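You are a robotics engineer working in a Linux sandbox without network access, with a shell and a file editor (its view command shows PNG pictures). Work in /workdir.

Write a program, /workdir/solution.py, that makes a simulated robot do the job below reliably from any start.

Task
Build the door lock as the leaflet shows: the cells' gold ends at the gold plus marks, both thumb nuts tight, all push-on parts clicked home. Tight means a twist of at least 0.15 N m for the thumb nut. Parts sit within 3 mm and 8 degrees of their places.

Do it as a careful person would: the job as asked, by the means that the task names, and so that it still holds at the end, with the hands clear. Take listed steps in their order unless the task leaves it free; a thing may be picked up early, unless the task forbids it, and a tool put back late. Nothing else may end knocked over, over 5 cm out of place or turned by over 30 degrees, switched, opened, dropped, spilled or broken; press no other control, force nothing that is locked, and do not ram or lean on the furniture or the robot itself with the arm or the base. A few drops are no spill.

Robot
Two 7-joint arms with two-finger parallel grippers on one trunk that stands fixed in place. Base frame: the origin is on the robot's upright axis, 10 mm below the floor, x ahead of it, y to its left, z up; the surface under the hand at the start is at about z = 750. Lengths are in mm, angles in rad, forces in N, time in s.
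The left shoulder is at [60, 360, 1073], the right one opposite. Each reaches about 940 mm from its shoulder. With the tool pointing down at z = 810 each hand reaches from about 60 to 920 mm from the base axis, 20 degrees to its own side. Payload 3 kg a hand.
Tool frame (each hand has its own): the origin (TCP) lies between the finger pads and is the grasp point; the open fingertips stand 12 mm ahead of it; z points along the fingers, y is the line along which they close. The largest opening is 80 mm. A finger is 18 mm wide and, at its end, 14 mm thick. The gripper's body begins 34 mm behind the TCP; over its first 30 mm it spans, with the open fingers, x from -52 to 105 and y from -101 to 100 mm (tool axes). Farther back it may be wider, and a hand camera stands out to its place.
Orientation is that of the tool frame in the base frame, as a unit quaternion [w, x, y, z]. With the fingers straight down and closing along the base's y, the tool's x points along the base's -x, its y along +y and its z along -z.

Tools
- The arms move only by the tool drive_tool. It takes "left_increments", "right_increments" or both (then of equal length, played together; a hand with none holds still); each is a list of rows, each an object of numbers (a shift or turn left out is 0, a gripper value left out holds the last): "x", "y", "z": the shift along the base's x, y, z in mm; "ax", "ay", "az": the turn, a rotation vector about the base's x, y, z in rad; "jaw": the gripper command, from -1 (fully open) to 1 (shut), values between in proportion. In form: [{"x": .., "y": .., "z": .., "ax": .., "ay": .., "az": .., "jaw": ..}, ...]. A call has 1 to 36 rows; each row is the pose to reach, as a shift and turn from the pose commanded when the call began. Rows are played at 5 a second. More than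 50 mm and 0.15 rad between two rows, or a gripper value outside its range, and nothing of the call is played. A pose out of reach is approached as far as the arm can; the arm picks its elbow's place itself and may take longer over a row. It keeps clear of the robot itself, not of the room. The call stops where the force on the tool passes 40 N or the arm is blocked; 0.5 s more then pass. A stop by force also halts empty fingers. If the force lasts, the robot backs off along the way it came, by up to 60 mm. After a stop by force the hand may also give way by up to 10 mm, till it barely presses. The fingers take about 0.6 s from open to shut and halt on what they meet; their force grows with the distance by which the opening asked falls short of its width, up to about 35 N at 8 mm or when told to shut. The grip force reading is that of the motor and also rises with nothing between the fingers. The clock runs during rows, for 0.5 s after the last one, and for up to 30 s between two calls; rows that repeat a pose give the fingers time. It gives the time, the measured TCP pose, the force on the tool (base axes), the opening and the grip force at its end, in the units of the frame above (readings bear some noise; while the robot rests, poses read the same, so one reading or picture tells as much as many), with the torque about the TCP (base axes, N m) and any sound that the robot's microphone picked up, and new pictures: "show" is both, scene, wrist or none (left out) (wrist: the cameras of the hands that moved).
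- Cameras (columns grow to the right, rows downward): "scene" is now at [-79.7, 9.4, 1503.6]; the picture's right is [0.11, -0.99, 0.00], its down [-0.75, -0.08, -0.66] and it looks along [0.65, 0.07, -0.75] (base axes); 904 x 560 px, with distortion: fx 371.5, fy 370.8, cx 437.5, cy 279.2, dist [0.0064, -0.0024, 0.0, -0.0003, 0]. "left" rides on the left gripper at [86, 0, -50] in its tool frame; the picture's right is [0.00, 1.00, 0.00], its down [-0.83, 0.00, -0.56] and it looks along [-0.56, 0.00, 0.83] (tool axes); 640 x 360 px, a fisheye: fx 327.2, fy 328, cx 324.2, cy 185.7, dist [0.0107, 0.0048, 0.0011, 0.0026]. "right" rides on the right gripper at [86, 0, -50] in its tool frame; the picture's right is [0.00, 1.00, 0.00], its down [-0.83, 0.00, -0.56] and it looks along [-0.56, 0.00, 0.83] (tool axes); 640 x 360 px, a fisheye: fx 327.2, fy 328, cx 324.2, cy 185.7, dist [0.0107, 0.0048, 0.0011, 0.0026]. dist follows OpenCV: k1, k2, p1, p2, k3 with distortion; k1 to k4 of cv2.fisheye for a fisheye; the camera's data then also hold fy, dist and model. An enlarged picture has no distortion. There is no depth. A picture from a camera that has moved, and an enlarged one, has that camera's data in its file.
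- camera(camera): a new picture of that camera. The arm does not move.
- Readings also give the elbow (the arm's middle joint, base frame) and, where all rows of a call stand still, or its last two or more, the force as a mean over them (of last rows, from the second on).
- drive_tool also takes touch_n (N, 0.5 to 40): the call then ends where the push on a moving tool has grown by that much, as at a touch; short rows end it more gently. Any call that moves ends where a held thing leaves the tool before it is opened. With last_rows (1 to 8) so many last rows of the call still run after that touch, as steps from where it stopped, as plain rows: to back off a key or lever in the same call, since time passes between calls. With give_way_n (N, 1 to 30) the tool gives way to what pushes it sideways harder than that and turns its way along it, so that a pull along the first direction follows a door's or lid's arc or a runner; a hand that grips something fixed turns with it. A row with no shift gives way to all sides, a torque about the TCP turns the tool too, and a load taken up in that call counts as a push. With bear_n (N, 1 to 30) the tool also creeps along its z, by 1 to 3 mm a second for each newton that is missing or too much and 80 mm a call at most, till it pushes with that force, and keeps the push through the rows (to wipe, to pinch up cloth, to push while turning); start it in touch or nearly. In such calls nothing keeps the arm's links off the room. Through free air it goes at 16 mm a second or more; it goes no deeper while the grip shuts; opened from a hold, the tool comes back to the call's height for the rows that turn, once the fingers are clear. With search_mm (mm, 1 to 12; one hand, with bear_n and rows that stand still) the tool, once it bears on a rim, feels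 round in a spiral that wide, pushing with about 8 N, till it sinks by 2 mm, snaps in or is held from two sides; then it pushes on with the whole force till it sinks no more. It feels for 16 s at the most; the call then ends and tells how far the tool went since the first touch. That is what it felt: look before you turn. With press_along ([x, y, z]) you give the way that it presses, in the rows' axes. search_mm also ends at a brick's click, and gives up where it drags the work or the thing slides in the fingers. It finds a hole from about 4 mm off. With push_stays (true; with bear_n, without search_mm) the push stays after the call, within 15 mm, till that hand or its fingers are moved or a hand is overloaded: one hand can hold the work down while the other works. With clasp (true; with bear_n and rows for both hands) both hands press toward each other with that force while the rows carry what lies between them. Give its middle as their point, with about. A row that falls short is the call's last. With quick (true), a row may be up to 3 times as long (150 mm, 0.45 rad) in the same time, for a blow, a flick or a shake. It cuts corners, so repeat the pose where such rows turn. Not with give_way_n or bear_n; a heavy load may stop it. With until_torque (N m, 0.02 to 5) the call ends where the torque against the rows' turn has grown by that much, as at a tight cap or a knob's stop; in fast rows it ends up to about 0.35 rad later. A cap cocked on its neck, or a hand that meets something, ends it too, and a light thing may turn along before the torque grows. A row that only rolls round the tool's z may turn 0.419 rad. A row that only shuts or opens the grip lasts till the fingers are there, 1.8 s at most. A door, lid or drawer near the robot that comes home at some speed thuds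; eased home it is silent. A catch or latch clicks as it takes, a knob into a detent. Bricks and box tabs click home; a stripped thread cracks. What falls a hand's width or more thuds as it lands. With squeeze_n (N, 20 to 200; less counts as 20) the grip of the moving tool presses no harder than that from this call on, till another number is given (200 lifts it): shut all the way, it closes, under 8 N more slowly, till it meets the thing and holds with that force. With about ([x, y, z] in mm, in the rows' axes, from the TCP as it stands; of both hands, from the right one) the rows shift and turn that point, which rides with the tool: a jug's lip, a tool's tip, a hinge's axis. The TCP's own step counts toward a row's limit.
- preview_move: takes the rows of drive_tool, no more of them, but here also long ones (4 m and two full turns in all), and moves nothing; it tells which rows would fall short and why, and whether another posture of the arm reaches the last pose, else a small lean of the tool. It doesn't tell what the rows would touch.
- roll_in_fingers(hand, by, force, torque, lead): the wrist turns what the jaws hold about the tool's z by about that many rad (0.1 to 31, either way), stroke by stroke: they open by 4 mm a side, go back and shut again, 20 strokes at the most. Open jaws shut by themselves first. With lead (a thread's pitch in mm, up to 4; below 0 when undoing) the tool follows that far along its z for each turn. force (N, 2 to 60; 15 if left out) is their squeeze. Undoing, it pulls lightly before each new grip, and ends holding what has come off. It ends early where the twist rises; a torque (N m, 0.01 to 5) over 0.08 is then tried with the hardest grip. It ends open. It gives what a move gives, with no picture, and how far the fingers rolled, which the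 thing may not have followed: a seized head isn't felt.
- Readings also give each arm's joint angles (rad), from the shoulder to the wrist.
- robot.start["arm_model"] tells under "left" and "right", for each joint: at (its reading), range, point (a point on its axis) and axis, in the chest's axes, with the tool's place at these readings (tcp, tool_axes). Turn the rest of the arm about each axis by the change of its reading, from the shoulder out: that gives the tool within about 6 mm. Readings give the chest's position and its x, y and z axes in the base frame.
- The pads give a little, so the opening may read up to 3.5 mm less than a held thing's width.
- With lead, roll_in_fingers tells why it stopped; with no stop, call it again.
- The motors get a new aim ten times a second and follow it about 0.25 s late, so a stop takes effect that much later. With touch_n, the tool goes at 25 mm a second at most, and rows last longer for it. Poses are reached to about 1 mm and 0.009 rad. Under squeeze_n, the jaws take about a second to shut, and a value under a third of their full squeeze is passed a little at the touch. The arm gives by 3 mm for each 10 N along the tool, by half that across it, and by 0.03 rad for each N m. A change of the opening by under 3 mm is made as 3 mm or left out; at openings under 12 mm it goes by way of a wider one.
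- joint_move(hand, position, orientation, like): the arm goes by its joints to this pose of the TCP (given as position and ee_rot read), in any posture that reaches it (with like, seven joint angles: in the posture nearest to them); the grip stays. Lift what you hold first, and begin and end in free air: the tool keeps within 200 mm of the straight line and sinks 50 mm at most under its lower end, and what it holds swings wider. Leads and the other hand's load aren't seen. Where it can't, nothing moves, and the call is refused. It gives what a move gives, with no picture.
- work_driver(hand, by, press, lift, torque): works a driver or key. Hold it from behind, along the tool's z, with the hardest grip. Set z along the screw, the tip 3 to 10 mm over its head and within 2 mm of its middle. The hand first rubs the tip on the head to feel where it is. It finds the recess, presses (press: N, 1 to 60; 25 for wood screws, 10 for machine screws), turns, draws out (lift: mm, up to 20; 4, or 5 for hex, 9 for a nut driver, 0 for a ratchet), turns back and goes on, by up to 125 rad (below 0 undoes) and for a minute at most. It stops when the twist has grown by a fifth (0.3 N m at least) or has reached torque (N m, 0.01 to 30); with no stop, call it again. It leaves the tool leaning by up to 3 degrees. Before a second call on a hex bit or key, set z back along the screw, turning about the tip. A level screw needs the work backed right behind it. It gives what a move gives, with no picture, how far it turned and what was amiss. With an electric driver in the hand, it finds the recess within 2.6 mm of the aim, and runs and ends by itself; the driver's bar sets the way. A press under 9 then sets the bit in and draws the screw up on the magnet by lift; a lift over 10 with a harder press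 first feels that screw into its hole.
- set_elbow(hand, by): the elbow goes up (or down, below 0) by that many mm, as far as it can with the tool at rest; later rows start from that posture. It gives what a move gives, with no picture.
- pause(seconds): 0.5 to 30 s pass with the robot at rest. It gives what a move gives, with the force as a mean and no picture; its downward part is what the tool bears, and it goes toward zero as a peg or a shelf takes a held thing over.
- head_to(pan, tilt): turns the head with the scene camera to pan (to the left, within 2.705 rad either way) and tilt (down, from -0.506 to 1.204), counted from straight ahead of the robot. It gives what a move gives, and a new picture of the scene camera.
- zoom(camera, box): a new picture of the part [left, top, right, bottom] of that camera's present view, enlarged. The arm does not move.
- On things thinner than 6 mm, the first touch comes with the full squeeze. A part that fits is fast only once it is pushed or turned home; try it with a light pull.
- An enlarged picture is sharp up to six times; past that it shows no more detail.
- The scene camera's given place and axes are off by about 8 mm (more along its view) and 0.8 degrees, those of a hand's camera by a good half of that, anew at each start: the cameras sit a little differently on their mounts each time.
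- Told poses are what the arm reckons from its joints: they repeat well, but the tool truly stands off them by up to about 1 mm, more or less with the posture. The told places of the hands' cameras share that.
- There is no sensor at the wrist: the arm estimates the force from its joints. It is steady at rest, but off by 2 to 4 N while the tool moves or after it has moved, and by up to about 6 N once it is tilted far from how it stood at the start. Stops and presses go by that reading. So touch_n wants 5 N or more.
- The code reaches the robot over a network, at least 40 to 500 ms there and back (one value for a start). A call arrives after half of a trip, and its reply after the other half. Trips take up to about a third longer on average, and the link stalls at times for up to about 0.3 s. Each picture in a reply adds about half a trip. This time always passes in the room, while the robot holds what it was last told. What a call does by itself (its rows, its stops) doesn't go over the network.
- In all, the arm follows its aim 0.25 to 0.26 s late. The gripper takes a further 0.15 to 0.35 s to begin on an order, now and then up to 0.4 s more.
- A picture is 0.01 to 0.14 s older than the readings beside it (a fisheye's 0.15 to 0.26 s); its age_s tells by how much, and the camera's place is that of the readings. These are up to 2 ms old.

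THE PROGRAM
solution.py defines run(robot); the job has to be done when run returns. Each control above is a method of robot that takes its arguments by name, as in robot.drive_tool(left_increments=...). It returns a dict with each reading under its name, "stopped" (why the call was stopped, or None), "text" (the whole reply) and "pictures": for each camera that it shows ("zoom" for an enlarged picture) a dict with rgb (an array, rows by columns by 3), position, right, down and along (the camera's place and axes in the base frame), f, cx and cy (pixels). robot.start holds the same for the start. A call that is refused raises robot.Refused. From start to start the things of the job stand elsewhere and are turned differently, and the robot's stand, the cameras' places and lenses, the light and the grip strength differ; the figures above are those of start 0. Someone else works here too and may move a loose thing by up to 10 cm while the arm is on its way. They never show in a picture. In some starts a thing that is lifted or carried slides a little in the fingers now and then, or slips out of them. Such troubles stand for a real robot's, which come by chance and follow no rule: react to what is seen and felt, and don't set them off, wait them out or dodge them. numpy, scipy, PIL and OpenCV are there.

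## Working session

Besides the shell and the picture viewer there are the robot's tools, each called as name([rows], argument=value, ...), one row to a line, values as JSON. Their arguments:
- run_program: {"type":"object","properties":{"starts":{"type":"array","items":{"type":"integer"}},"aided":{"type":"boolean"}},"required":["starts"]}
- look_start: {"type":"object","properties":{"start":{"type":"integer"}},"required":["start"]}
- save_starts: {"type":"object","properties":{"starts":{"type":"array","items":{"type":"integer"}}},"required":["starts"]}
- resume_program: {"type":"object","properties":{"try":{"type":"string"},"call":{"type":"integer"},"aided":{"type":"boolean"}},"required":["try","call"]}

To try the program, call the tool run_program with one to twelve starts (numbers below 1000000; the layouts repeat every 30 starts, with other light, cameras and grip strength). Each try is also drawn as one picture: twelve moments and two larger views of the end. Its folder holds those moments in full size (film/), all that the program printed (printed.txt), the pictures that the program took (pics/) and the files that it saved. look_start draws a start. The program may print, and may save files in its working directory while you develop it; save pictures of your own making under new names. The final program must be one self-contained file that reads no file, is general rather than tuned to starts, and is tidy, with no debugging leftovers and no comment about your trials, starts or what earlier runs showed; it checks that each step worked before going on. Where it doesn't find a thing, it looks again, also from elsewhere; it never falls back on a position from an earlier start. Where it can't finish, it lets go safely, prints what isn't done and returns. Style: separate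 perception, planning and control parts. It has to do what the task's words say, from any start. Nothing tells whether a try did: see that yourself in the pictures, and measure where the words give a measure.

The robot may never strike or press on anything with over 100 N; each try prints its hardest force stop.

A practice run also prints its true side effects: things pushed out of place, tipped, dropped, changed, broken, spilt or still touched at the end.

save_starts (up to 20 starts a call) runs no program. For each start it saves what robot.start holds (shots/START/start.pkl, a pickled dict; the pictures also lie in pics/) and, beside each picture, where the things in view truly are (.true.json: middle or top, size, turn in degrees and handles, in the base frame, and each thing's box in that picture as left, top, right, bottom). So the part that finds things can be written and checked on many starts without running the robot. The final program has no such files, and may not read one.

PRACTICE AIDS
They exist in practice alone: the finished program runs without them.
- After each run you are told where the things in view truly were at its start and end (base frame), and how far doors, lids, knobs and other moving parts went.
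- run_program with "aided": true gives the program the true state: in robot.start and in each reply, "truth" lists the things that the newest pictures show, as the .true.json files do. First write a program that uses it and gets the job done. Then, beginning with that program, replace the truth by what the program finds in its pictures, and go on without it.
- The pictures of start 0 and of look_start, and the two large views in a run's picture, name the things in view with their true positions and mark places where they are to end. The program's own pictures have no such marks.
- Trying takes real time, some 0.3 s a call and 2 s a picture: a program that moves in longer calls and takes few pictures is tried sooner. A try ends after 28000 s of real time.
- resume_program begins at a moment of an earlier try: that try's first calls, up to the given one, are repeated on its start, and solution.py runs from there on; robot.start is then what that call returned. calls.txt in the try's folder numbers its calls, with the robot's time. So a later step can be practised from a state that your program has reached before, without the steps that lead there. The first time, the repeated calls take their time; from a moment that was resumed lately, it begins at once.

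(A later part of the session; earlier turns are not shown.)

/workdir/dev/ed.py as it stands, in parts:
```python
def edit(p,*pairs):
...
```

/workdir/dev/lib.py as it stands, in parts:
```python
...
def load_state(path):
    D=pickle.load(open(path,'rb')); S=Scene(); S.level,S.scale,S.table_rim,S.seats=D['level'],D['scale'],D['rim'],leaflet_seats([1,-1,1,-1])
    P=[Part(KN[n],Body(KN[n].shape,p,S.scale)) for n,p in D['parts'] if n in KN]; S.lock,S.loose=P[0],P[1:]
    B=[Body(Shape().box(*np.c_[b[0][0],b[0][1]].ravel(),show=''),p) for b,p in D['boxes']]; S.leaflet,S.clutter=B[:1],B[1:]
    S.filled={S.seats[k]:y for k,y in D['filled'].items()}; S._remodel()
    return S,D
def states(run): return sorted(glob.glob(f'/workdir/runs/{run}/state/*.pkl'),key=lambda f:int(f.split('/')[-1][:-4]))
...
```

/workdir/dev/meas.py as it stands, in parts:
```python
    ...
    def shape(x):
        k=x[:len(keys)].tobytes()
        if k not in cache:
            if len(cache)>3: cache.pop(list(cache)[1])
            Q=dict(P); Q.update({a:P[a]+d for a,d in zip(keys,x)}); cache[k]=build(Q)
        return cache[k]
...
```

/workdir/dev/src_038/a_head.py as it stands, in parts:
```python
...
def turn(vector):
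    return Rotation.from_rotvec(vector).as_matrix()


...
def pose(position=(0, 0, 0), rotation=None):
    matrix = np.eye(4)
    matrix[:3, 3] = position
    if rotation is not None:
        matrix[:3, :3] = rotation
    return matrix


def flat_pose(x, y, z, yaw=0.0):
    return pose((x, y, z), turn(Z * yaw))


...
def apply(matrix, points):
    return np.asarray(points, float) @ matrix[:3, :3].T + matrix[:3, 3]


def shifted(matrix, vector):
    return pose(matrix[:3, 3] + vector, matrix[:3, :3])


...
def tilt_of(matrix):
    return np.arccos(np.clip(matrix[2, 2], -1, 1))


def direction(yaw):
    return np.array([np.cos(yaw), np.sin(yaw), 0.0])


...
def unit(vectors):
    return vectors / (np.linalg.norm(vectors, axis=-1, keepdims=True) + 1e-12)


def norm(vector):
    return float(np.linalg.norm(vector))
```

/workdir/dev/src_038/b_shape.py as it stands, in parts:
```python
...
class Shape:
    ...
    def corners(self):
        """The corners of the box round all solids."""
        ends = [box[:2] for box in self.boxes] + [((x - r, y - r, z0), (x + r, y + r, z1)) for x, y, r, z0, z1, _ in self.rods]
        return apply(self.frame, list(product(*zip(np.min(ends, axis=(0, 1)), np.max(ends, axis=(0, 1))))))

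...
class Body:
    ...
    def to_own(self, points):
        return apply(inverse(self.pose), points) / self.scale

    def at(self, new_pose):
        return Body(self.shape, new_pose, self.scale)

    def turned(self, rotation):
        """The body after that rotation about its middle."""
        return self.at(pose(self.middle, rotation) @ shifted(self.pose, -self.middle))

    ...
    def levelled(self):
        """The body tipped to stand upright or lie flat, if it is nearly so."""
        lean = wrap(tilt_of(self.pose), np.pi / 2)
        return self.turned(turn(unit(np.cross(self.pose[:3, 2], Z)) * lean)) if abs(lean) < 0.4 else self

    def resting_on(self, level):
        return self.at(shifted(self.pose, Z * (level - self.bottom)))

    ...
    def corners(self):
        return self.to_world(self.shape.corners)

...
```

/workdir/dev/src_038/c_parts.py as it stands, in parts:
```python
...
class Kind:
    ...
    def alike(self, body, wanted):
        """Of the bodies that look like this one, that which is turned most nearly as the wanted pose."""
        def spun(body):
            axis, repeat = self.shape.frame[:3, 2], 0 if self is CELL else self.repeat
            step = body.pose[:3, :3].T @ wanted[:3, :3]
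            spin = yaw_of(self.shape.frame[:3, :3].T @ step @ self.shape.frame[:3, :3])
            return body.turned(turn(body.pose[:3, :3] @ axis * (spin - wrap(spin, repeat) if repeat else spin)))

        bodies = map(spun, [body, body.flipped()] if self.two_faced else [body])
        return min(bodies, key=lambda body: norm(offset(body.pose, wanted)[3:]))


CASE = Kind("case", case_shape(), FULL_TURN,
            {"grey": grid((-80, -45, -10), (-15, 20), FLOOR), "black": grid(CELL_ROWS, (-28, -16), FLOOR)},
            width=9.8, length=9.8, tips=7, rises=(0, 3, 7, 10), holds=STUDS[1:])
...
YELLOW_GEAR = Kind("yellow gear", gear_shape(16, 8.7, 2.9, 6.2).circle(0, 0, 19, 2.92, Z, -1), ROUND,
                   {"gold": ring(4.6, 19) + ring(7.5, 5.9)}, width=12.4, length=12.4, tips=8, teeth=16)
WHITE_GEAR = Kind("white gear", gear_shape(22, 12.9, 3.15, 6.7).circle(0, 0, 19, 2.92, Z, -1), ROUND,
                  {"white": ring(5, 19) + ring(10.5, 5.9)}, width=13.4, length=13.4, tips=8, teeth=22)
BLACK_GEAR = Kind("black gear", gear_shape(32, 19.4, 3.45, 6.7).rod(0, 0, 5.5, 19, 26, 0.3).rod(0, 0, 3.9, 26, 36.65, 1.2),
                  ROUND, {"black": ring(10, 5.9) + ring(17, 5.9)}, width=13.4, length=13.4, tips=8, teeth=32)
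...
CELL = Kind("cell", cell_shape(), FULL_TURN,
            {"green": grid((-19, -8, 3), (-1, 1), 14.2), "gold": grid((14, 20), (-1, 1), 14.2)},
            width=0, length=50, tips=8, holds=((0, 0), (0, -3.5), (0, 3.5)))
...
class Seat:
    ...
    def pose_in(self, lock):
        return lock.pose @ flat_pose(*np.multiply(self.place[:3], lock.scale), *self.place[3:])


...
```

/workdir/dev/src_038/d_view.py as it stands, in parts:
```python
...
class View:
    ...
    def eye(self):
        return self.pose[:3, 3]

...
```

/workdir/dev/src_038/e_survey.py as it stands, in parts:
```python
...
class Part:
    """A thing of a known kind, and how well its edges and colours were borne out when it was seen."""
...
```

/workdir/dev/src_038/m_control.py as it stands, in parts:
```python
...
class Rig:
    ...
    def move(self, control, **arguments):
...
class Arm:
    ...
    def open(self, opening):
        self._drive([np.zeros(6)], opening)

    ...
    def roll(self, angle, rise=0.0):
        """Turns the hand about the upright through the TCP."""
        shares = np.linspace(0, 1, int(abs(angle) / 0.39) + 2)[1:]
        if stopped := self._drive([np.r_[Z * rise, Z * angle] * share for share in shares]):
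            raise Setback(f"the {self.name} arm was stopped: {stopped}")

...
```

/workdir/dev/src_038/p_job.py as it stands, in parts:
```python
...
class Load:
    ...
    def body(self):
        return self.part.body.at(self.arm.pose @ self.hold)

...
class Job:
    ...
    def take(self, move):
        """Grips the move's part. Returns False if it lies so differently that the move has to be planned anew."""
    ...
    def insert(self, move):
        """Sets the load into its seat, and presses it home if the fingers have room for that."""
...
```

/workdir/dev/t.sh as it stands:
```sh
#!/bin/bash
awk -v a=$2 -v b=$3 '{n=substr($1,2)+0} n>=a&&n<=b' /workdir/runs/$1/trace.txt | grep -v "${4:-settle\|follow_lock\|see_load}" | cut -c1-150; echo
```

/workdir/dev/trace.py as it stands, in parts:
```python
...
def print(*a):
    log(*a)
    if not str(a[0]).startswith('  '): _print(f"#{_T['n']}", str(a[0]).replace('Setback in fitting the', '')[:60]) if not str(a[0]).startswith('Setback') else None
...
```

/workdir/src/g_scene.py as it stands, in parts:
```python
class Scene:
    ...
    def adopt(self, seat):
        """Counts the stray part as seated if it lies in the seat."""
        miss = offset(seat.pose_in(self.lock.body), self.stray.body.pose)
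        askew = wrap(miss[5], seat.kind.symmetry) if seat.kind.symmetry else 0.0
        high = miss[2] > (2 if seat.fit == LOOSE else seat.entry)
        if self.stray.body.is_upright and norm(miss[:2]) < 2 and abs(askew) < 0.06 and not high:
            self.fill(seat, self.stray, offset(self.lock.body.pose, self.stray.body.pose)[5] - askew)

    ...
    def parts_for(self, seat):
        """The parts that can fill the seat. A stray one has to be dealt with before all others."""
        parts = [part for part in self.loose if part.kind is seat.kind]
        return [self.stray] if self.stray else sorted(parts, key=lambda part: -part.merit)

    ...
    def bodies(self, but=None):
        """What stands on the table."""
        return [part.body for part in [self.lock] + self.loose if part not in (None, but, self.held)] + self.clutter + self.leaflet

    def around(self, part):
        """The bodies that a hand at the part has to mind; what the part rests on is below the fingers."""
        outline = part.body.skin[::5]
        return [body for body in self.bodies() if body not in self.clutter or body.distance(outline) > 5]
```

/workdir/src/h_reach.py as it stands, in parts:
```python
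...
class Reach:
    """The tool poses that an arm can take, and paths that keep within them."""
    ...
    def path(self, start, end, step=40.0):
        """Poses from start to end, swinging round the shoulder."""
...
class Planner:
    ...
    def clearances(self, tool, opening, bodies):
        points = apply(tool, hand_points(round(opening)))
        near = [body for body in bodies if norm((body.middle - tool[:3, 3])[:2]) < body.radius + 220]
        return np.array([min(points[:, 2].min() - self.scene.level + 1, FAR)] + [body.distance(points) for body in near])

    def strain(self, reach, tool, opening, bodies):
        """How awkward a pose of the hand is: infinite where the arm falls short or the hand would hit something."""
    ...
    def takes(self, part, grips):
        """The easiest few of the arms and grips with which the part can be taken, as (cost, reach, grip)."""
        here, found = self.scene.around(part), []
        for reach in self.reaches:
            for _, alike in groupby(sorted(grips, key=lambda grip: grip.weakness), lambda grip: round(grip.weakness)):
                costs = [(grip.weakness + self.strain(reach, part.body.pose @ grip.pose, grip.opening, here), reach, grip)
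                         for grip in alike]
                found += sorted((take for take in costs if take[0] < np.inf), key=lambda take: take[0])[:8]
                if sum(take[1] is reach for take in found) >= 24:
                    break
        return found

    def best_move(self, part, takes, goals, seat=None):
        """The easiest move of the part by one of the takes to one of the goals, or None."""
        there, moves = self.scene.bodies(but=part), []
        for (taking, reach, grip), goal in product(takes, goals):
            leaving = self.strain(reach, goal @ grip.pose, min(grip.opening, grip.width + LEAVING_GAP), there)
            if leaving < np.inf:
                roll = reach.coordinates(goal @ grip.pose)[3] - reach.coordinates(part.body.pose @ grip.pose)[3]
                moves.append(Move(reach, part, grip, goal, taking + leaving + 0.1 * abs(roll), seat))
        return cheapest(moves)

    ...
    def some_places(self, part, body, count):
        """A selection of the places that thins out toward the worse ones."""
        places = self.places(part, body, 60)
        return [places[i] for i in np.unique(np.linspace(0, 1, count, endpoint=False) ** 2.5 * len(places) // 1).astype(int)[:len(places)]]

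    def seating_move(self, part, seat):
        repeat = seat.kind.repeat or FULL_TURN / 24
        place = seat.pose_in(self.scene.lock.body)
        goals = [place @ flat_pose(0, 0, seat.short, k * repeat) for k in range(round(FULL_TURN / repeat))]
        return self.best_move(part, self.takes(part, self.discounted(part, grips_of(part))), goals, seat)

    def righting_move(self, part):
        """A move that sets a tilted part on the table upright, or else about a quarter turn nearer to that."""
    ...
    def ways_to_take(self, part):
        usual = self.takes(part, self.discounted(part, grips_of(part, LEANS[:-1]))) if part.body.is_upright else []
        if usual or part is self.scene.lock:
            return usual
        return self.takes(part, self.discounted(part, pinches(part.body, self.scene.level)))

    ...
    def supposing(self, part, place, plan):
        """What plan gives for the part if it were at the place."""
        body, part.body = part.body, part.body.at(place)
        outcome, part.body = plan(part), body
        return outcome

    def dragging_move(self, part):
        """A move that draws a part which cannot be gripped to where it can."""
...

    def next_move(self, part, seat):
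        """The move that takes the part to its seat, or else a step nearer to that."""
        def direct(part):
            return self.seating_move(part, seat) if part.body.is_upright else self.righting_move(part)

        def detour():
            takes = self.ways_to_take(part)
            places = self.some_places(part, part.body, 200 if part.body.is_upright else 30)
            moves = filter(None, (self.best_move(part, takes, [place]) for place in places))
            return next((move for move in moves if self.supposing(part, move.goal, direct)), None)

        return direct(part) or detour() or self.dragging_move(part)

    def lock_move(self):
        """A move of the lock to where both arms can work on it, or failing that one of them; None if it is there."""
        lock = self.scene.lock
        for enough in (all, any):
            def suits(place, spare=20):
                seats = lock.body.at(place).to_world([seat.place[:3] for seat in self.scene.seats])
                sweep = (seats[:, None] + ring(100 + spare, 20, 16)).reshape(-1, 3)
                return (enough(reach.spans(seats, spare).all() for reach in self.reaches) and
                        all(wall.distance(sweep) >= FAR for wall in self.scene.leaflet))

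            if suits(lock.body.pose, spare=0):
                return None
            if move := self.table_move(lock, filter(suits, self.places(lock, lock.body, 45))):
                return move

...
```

View /tmp/a.png

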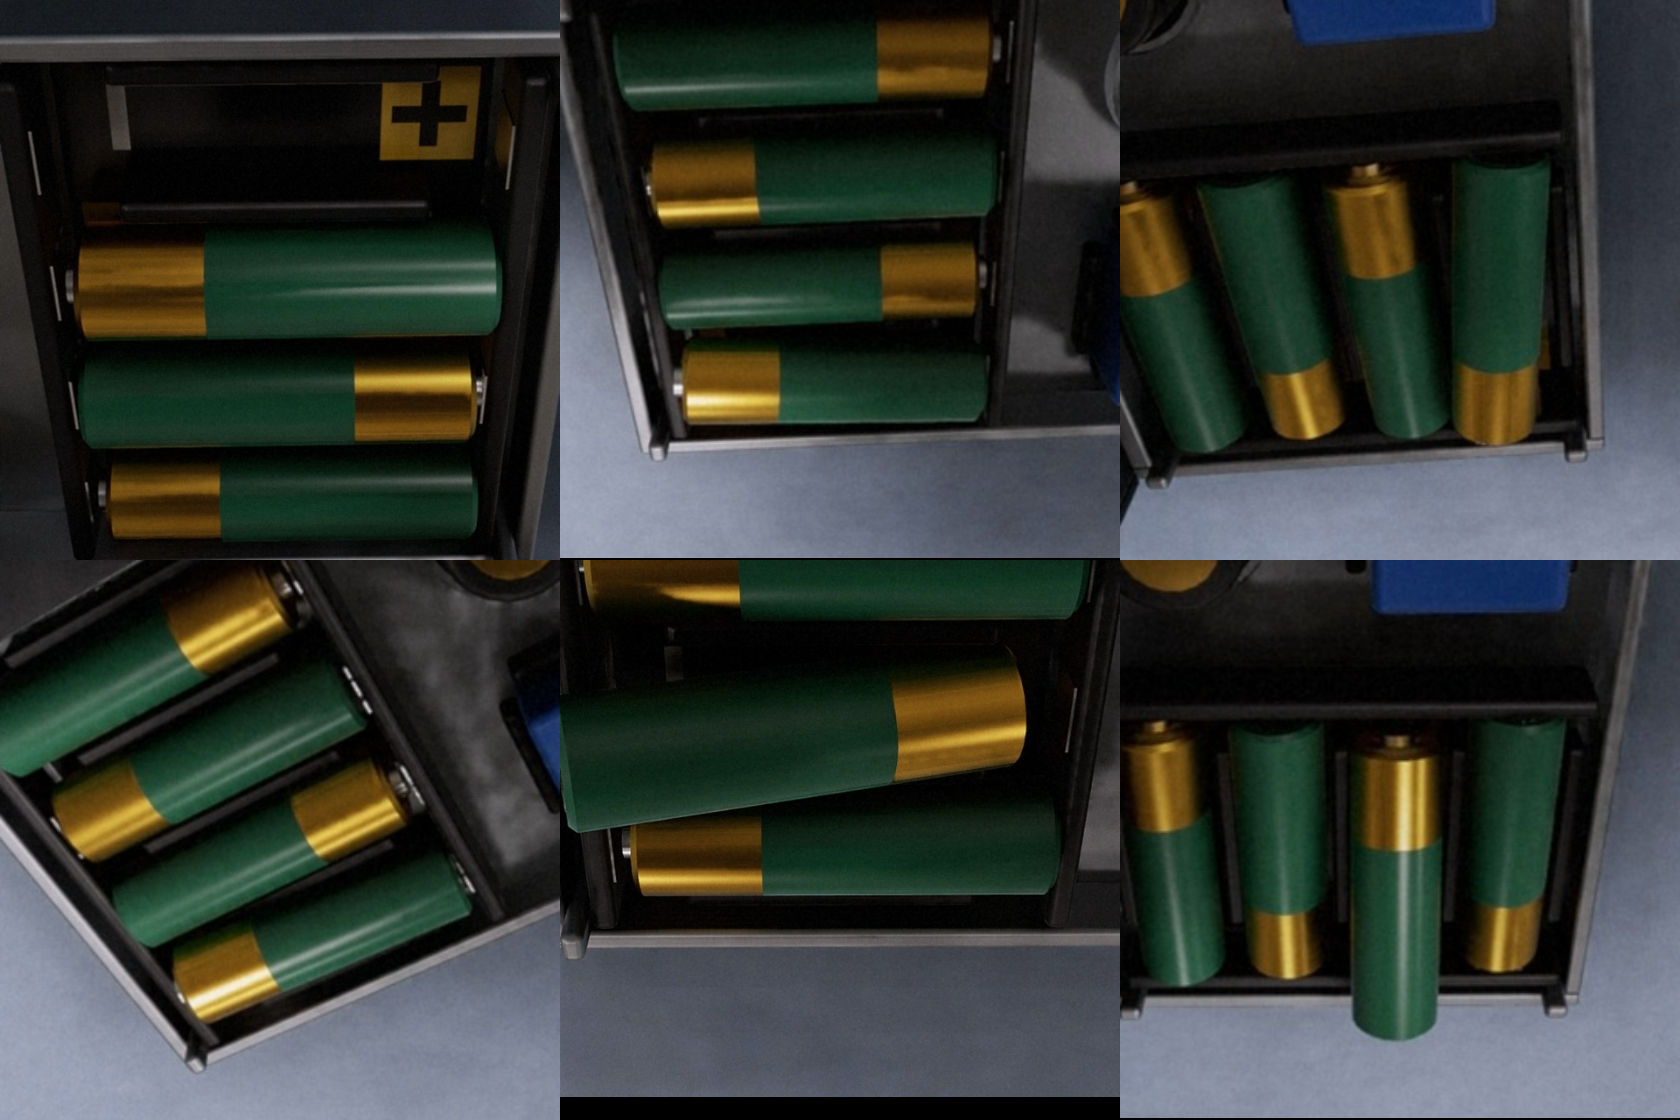

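```bash
cd /workdir
grep -h "press 33" runs/03[1-9]*/trace.txt | wc -l; grep  "did not go home\|passed its limit" runs/03[1-9]*/trace.txt | grep -v 039_start173 | cut -c1-150; dev/t.sh 039_start153 635 655; dev/t.sh 039_start171 625 642; cat dev/drops.py
```

```text
517
runs/031_start25/trace.txt:#510 850s    ! drive_tool stopped in row 1 (left hand): the force on the tool passed its limit at 55 N (the readings are fr
runs/033_start121/trace.txt:#226 458s    ! drive_tool stopped in row 1 (left hand): the force on the tool passed its limit at 91 N (the readings are f
runs/033_start123/trace.txt:#194 390s    ! drive_tool stopped in row 7 (left hand): the force on the tool passed its limit at 41 N (the readings are f
runs/033_start125/trace.txt:#609 1092s    ! drive_tool stopped in row 1 (right hand): the force on the tool passed its limit at 40 N (the readings are
runs/033_start129/trace.txt:#674 1165s    ! drive_tool stopped in row 1 (right hand): the force on the tool passed its limit at 42 N (the readings are
runs/035_start13/trace.txt:#782 1369s    ! drive_tool stopped in row 1 (right hand): the force on the tool passed its limit at 43 N (the readings are 
runs/036_start136/trace.txt:#57 127s    ! drive_tool stopped in row 12 (left hand): the force on the tool passed its limit at 40 N (the readings are f
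runs/036_start160/trace.txt:#195 417s    ! drive_tool stopped in row 3 (left hand): the force on the tool passed its limit at 50 N (the readings are f
runs/039_start153/trace.txt:#647 1006s    ! drive_tool stopped in row 1 (right hand): the force on the tool passed its limit at 40 N (the readings are
runs/039_start170/trace.txt:#769 1460s Setback in fitting the cell: the cell did not go home
runs/039_start170/trace.txt:#797 1520s Setback in fitting the cell: the cell did not go home
runs/039_start171/trace.txt:#635 1269s    ! drive_tool stopped in row 1 (right hand): the force on the tool passed its limit at 40 N (the readings are
#635 992s        lower 17.5 True [ 0.6 -0.   7.1] [-0.8 -1.2  3.7]
#635 992s      sunk cell True [ 0.6 -0.   7.1]
#641 1002s        lower 17.0 True [-0.7 -0.7  7.5] [ 1.  -0.9  2.8]
#647 1006s    ! drive_tool stopped in row 1 (right hand): the force on the tool passed its limit at 40 N (the readings are from after the stop); the c
#648 1008s        press 33.0 None [-1.2  0.6 -0. ] [ 2.1 -0.2  3.6]
#652 1010s      inspect cell [-0.5  0.1 -0. ] [ 0 -7 -6] sup 0.91
#652 1010s == 17 cell real 1561
#652 1010s   move cell right [ 717. -140.  742.] -> seat lean 0.0 cost 3.1 weak 0.0 w 51 tilt 0.0 0.0
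#654 1016s      spot cell [-1.6  3.3  0.5] -2 sup 0.99 col 0.83

#630 1264s        lower 17.0 True [-1.  -0.2  6.2] [-0.7 -0.7 -0.8]
#635 1269s    ! drive_tool stopped in row 1 (right hand): the force on the tool passed its limit at 40 N (the readings are from after the stop); the c
#636 1271s        press 33.0 None [ 0.2 -0.5  0.1] [-1.4 -0.4 -0.3]
#640 1274s      inspect cell [-0.3 -0.   0. ] [ 0 -4  6] sup 0.93
#640 1274s == 16 cell real 1826
#640 1274s   move cell right [ 702. -214.  744.] -> seat lean 0.0 cost 2.7 weak 0.0 w 48 tilt 0.0 0.0
#642 1282s      spot cell [-2.1  1.9  1.4] 0 sup 0.96 col 1.0



def HOOK(j):
    """dev only: lets some parts go on their way, to practise the recovery"""
    start = int(os.getcwd().split('start')[-1].split('_')[0]); rng = np.random.default_rng(start); done = set(); ins = j.insert
    def insert(move):
        k = j.scene.seats.index(move.seat); arm = j.load.arm
        if k % 6 != start % 6 or k in done: return ins(move)
        done.add(k); lock = j.scene.lock.body; big = move.part.body.radius > 50
        p = lock.to_world((rng.uniform(-115, 115), rng.uniform(-65, 65), 0)); tool = j.load.tool_for(move.goal)
        tool = shifted(tool, (p - j.load.body.at(tool @ j.load.hold).middle) * (1, 1, 0) + Z * 10); lean = nudged(tool, np.r_[0, 0, 0, 0, rng.choice([0, 0.9]) * (not big), 0])
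        j.carry(lean if arm.reach.allows(lean, 10) else tool); log('   LET GO', move.part.kind.name, j.load.body.middle.round()); arm.open(arm.width + 8); arm.shut()
        raise Setback('dev drop')
    j.insert = insert
```

```bash
cd /workdir && diff -rq src dev/src_038; cat dev/ed.py; cat src/a_head.py; grep -n "levelled" src/*.py
```

```text
def edit(p,*pairs):
    p=p if p[0]=='/' else '/workdir/'+p; s=open(p).read()
    for a,b in zip(pairs[::2],pairs[1::2]):
        if isinstance(a,tuple):
            i=s.index(a[0]); j=s.index(a[1],i+1) if a[1] else len(s); s=s[:i]+b+s[j:]
        else:
            assert s.count(a)==1,(s.count(a),a); s=s.replace(a,b)
    open(p,'w').write(s)
"""Builds the door lock of the leaflet with two arms.

Geometry    poses as 4x4 matrices
Models      the parts as solids, and their seats in the case
Perception  finds the parts in pictures by their colours and by fitting the models' edges
Planning    kinematics, clearances, and the choice of hands, grips and places
Control     guarded arm and finger moves
Job         the leaflet's steps, each checked before the next

Lengths are in mm, angles in rad, forces in N.
"""
from dataclasses import dataclass, field, replace
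from functools import cached_property, lru_cache, partial
from itertools import groupby, islice, product

import cv2
import numpy as np
from scipy.ndimage import gaussian_filter1d
from scipy.spatial.transform import Rotation

# =====================================================================================
# Geometry
# =====================================================================================

X, Y, Z = np.eye(3)
HALF_TURN, FULL_TURN = np.pi, 2 * np.pi
DOWN = np.diag([-1.0, 1.0, -1.0])


def turn(vector):
    return Rotation.from_rotvec(vector).as_matrix()


def turn_vector(matrix):
    return Rotation.from_matrix(matrix[:3, :3]).as_rotvec()


def pose(position=(0, 0, 0), rotation=None):
    matrix = np.eye(4)
    matrix[:3, 3] = position
    if rotation is not None:
        matrix[:3, :3] = rotation
    return matrix


def flat_pose(x, y, z, yaw=0.0):
    return pose((x, y, z), turn(Z * yaw))


def inverse(matrix):
    return pose(-matrix[:3, :3].T @ matrix[:3, 3], matrix[:3, :3].T)


def apply(matrix, points):
    return np.asarray(points, float) @ matrix[:3, :3].T + matrix[:3, 3]


def shifted(matrix, vector):
    return pose(matrix[:3, 3] + vector, matrix[:3, :3])


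def nudged(matrix, change):
    """The pose shifted by change[:3] and turned by change[3:6], both in its own axes."""
    return matrix @ pose(change[:3], turn(change[3:6]))


def offset(start, end):
    """The change for which nudged(start, change) is end."""
    step = inverse(start) @ end
    return np.r_[step[:3, 3], turn_vector(step)]


def yaw_of(matrix):
    return np.arctan2(matrix[1, 0] - matrix[0, 1], matrix[0, 0] + matrix[1, 1])


def tilt_of(matrix):
    return np.arccos(np.clip(matrix[2, 2], -1, 1))


def direction(yaw):
    return np.array([np.cos(yaw), np.sin(yaw), 0.0])


def ring(radius, z, count=6):
    return [radius * direction(FULL_TURN * k / count) + Z * z for k in range(count)]


def grid(xs, ys, z):
    return list(product(xs, ys, [z]))


def stations(first, last, most):
    """Evenly spaced values from first to last, no farther apart than most."""
    return np.linspace(first, last, int(abs(last - first) / most) + 2)


def tool_pose(position, heading, lean=(0, 0, 0)):
    """The tool pointing down, its camera looking toward heading, then leant by a level rotation vector."""
    return pose(position, turn(lean) @ turn(Z * heading) @ DOWN)


def heading_of(tool):
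    return yaw_of(tool[:3, :3] @ DOWN)


def lean_of(tool):
    return turn_vector(tool[:3, :3] @ DOWN @ turn(-Z * heading_of(tool)))


def wrap(angle, period=FULL_TURN):
    return (angle + period / 2) % period - period / 2


def unit(vectors):
    return vectors / (np.linalg.norm(vectors, axis=-1, keepdims=True) + 1e-12)


def norm(vector):
    return float(np.linalg.norm(vector))


src/b_shape.py:238:    def levelled(self):
src/g_scene.py:128:            part.body = part.body.levelled()
src/p_job.py:244:        part.body = (body.levelled() if tilt_of(body.pose) < 0.4 else body).resting_on(self.scene.level)
```

```bash
cd /workdir && cat > dev/fuzz.py <<'E'
"""offline: drop parts (own models) with a physics library and see whether the planner gets them to their seats. fuzz.py first last [seats]"""
import sys; sys.path.insert(0,'/workdir/dev')
from lib import *
import mujoco
def q(R): return ' '.join(map(str,np.roll(Rotation.from_matrix(R).as_quat(),1)))
def v(p): return ' '.join(str(x/100) for x in p)
def geoms(shape,P,s):
    if isinstance(shape,Group): return ''.join(geoms(m,P,s) for m in shape.members)
    F=shape.frame.copy(); F[:3,3]*=s; F=P@F; out=''
    for lo,hi,r in shape.boxes: out+=f'<geom type="box" pos="{v(apply(F,(lo+hi)/2*s))}" size="{v((hi-lo)/2*s)}" quat="{q(F[:3,:3])}"/>'
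    gear=any(shape.rods is k.shape.rods for k in (YELLOW_GEAR,WHITE_GEAR,BLACK_GEAR))
    for k,(x,y,r,z0,z1,_) in enumerate(shape.rods): out+=f'<geom type="cylinder" pos="{v(apply(F,np.array((x,y,(z0+z1)/2))*s))}" size="{v(((r+2.5*(gear and k==0))*s,(z1-z0)/2*s))}" quat="{q(F[:3,:3])}"/>'
    if shape.boxes is CASE.shape.boxes:
        for x,y,r in ((-64.1,-42.2,7.5),(41.9,32.6,11.7)):
            for a in np.arange(12)*np.pi/6: out+=f'<geom type="box" pos="{v(apply(F,(np.array((x,y,6.4))+r*direction(a))*s))}" size="{v(np.array((1,r*.27,2.2))*s)}" quat="{q(F[:3,:3]@turn(Z*a))}"/>'
    return out
def settle(S,part,body,vel=np.zeros(6)):
    st=''.join(geoms(b.shape,b.pose,b.scale) for b in S.bodies(but=part) if norm(b.middle-body.middle)<b.radius+200 and b not in S.clutter+S.leaflet)
    m=mujoco.MjModel.from_xml_string(f'''<mujoco><option timestep="0.0005" gravity="0 0 -98"/><default><geom condim="6" friction="0.6 0.01 0.004" solref="0.003 0.5"/></default><worldbody><geom type="plane" pos="0 0 {S.level/100}" size="20 20 1"/>{st}
      <body pos="{v(body.position)}" quat="{q(body.pose[:3,:3])}"><freejoint/>{geoms(body.shape,np.eye(4),body.scale)}</body></worldbody></mujoco>''')
    d=mujoco.MjData(m); d.qvel[:]=vel; mujoco.mj_step(m,d,3000)
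    return body.at(pose(d.qpos[:3]*100,Rotation.from_quat(np.roll(d.qpos[3:7],-1)).as_matrix()))
RUNS=[r.split('/')[-1] for r in sorted(glob.glob('/workdir/runs/03[69]_*'))]
@lru_cache(None)
def first_states(run):
    out={}
    for f in states(run): out.setdefault(pickle.load(open(f,'rb'))['seat'],f)
    return out
def case(seed,seats=range(19)):
    rng=np.random.default_rng(seed); k=seats[seed%len(seats)]
    while max(k,1) not in (F:=first_states(RUNS[rng.integers(len(RUNS))])): pass
    S,D=load_state(F[k]); seat=S.seats[k]
    if k==0: S.lock.body=S.lock.body.at(load_state(F[1])[0].lock.body.pose)
    part=S.parts_for(seat)[0]; lock=S.lock.body; goal=seat.pose_in(lock)[:3,3]
    way=unit((part.body.middle-goal)*(1,1,0)); p=goal+way*rng.uniform(0,130)+np.r_[rng.normal(0,8,2),0]
    b=part.body.at(pose(p,turn(Z*rng.uniform(0,7))@turn(Y*rng.normal(0,.15))))
    b=b.resting_on(lock.corners[:,2].max()+10+.2*b.radius)
    b=settle(S,part,b,np.r_[-way*rng.uniform(0,1.1),rng.normal(0,2,3)])
    return S,seat,part,b
def play(S,seat,part,b,say=print):
    S.loose.remove(part); steps=[]
    for n in range(8):
        b=part.kind.alike(b,part.body.pose) if part.kind is CELL else b
        part=Part(part.kind,b.levelled() if b.is_upright else b); S.loose.append(part); S.stray=part; S.adopt(seat)
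        if seat in S.filled: return 'ok',steps+['adopted']
        t=time.time(); m=Planner(S,[Reach(1),Reach(-1)]).next_move(part,seat); t=time.time()-t
        where=S.lock.body.to_own(b.middle).round().astype(int); info=f'{where} t{tilt_of(b.pose):.1f}'
        if m is None: return 'NONE',steps+[f'{info} {t:.0f}s']
        steps.append(f"{info} {'seat' if m.seat else 'drag' if not m.grip.width else 'set'} c{m.cost:.0f} {t:.0f}s")
        if m.seat: return 'ok',steps
        if not m.grip.width and b.bottom>S.level+2: return 'DRAG',steps
        S.tried.append(part.body.pose@m.grip.pose); b=settle(S,part,part.body.at(shifted(m.goal,Z*.3))); S.loose.remove(part)
    return 'LOOP',steps
if __name__=='__main__':
    seeds=range(int(sys.argv[1]),int(sys.argv[2])) if ',' not in sys.argv[1] else map(int,sys.argv[1].strip(',').split(','))
    for seed in seeds:
        S,seat,part,b=case(seed); r,steps=play(S,seat,part,b); print(seed,part.kind.name,r,' | '.join(steps),flush=True)
E
export OMP_NUM_THREADS=1; (timeout 500 python dev/fuzz.py 0 200 > /tmp/f0.txt 2>&1 &) ; timeout 500 python dev/fuzz.py 200 400 > /tmp/f1.txt 2>&1; sleep 2; wc -l /tmp/f?.txt; head -20 /tmp/f0.txt | cut -c1-220; grep -h -v " ok " /tmp/f?.txt | cut -c1-200
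```

```text
  20 /tmp/f0.txt
  52 /tmp/f1.txt
  72 total
0 circuit board ok [-43  30  21] t0.4 set c13 2s | [193  76   7] t0.0 seat c6 0s
1 deadbolt ok [ -9 104   9] t0.0 seat c3 0s
2 yellow gear ok [49 22 15] t1.9 set c31 2s | [184  54   9] t0.0 seat c3 1s
3 white gear ok [-30 -17  18] t0.3 set c16 8s | [ -17 -140   10] t0.0 seat c3 3s
4 black gear ok [-128   -7   19] t0.0 seat c2 2s
5 sensor ok [ -1 -86   6] t1.6 set c29 1s | [ 288 -171    9] t0.0 seat c2 0s
6 motor ok [-16 -45  14] t1.6 set c25 2s | [  69 -141    9] t0.0 set c1 0s | [  68 -139    9] t0.0 seat c3 0s
7 gear cover ok [-109   88   26] t0.2 set c18 1s | [-223  119   12] t0.0 seat c2 0s
8 thumb nut ok [-36  71   6] t0.0 seat c3 1s
9 thumb nut ok [-6 -1 35] t0.0 seat c2 1s
10 button ok [-13  25  39] t1.6 set c18 3s | [-211   81    7] t0.0 seat c3 1s
11 knob ok [-101  114    8] t3.1 set c45 6s | [ 60 259  16] t1.6 set c20 3s | [ 37 219   7] t0.0 seat c1 0s
Traceback (most recent call last):
  File "/workdir/dev/fuzz.py", line 57, in <module>
    S,seat,part,b=case(seed); r,steps=play(S,seat,part,b); print(seed,part.kind.name,r,' | '.join(steps),flush=True)
                  ~~~~^^^^^^
  File "/workdir/dev/fuzz.py", line 34, in case
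    part=S.parts_for(seat)[0]; lock=S.lock.body; goal=seat.pose_in(lock)[:3,3]
         ~~~~~~~~~~~~~~~~~^^^
IndexError: list index out of range
Traceback (most recent call last):
  File "/workdir/dev/fuzz.py", line 57, in <module>
    S,seat,part,b=case(seed); r,steps=play(S,seat,part,b); print(seed,part.kind.name,r,' | '.join(steps),flush=True)
                  ~~~~^^^^^^
  File "/workdir/dev/fuzz.py", line 34, in case
    part=S.parts_for(seat)[0]; lock=S.lock.body; goal=seat.pose_in(lock)[:3,3]
         ~~~~~~~~~~~~~~~~~^^^
IndexError: list index out of range
205 cell LOOP [73 -5 19] t1.4 set c4 45s | [181  17   6] t1.4 set c18 2s | [  88 -155    6] t1.4 set c18 2s | [  88 -155    6] t1.4 set c18 2s | [  88 -155    6] t1.4 set c21 2s | [  88 -155    6] t1.
208 battery cover NONE [ 16 147  12] t3.1 11s
223 cell LOOP [ 80 -17  19] t0.2 set c21 6s | [ -27 -164    7] t0.3 set c13 2s | [ -27 -164    7] t0.3 set c14 2s | [ -53 -168    7] t0.3 set c13 2s | [ -65 -184    7] t0.3 set c13 2s | [ -76 -199    
226 cell LOOP [89 73 15] t1.7 drag c1 91s | [ 89 107   7] t1.7 set c24 1s | [-236    3    7] t1.7 set c4 5s | [-236    3    7] t1.7 set c21 2s | [-196  -23    7] t1.7 set c4 5s | [-215    0    7] t1.7
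```

```bash
cd /workdir && python - <<'E'
import sys; sys.path.insert(0,'dev')
from ed import edit
edit('dev/fuzz.py',"    for f in states(run): out.setdefault(pickle.load(open(f,'rb'))['seat'],f)","    for f in states(run):\n        D=pickle.load(open(f,'rb'))\n        if len(D['parts'])==20-D['seat'] and len(D['filled'])==D['seat']: out.setdefault(D['seat'],f)",
"while max(k,1) not in (F:=first_states(RUNS[rng.integers(len(RUNS))])): pass","while not {k,1}<=set(F:=first_states(RUNS[rng.integers(len(RUNS))])): pass")
edit('src/c_parts.py',"        bodies = map(spun,","""        if self is CELL:
            wanted = flat_pose(0, 0, 0, np.arctan2(body.pose[1, 0], body.pose[0, 0]))
        bodies = map(spun,""",
'''that which is turned most nearly as the wanted pose."""''','''that which is turned most nearly as the wanted pose; a cell, most upright."""''')
edit('src/b_shape.py',("    def levelled(self):","    def resting_on"),'''    def levelled(self):
        """The body tipped over onto the side that is lowest."""
        axes = (self.pose @ self.shape.frame)[:3, :3].T
        if not self.shape.boxes:
            axes = [axes[2], unit(Z - axes[2, 2] * axes[2])]
        up = max((way * axis for axis in axes for way in (1, -1)), key=lambda axis: axis[2])
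        return self.turned(turn(unit(np.cross(up, Z)) * np.arccos(min(up[2], 1))))

''')
edit('src/h_reach.py',("    def next_move(self, part, seat):","    def lock_move"),'''    def next_move(self, part, seat):
        """The move that takes the part to its seat, or else a step nearer to that."""
        def direct(part):
            return self.seating_move(part, seat) if part.body.is_upright else self.righting_move(part)

        def promises(move):
            return self.supposing(part, part.body.at(move.goal).levelled().resting_on(self.scene.level).pose, direct)

        def detour():
            takes = self.ways_to_take(part)
            places = self.some_places(part, part.body, 200 if part.body.is_upright else 30)
            return next(filter(promises, filter(None, (self.best_move(part, takes, [place]) for place in places))), None)

        return direct(part) or detour() or self.dragging_move(part)

''',
('''        here, found = self.scene.around(part), []''','''    def best_move'''),'''        def shuts_freely(grip):
            others = [body for body in here if body is not part.body]
            return self.clearances(part.body.pose @ grip.pose, grip.width, others).min() > 0.2

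        here, found = self.scene.around(part), []
        for reach in self.reaches:
            for _, alike in groupby(sorted(grips, key=lambda grip: grip.weakness), lambda grip: round(grip.weakness)):
                costs = [(grip.weakness + self.strain(reach, part.body.pose @ grip.pose, grip.opening, here), reach, grip)
                         for grip in alike]
                costs = sorted((take for take in costs if take[0] < np.inf), key=lambda take: take[0])
                found += islice((take for take in costs if shuts_freely(take[2])), 8)
                if sum(take[1] is reach for take in found) >= 24:
                    break
        return found

''')
E
export OMP_NUM_THREADS=1; (timeout 560 python dev/fuzz.py 0 200 > /tmp/f0.txt 2>&1 &) ; timeout 560 python dev/fuzz.py 200 400 > /tmp/f1.txt 2>&1; sleep 2; wc -l /tmp/f?.txt;  grep -h -v " ok " /tmp/f?.txt | cut -c1-200
```

```text
  122 /tmp/f0.txt
   90 /tmp/f1.txt
  212 total
43 sensor NONE [-38 -21  12] t1.3 13s
74 cell DRAG [52 14 13] t0.0 drag c5 37s
100 sensor DRAG [-90  14  10] t1.6 drag c3 36s
208 battery cover NONE [ 16 147  12] t3.1 12s
255 thumb nut NONE [-112  -10   11] t1.6 24s
```

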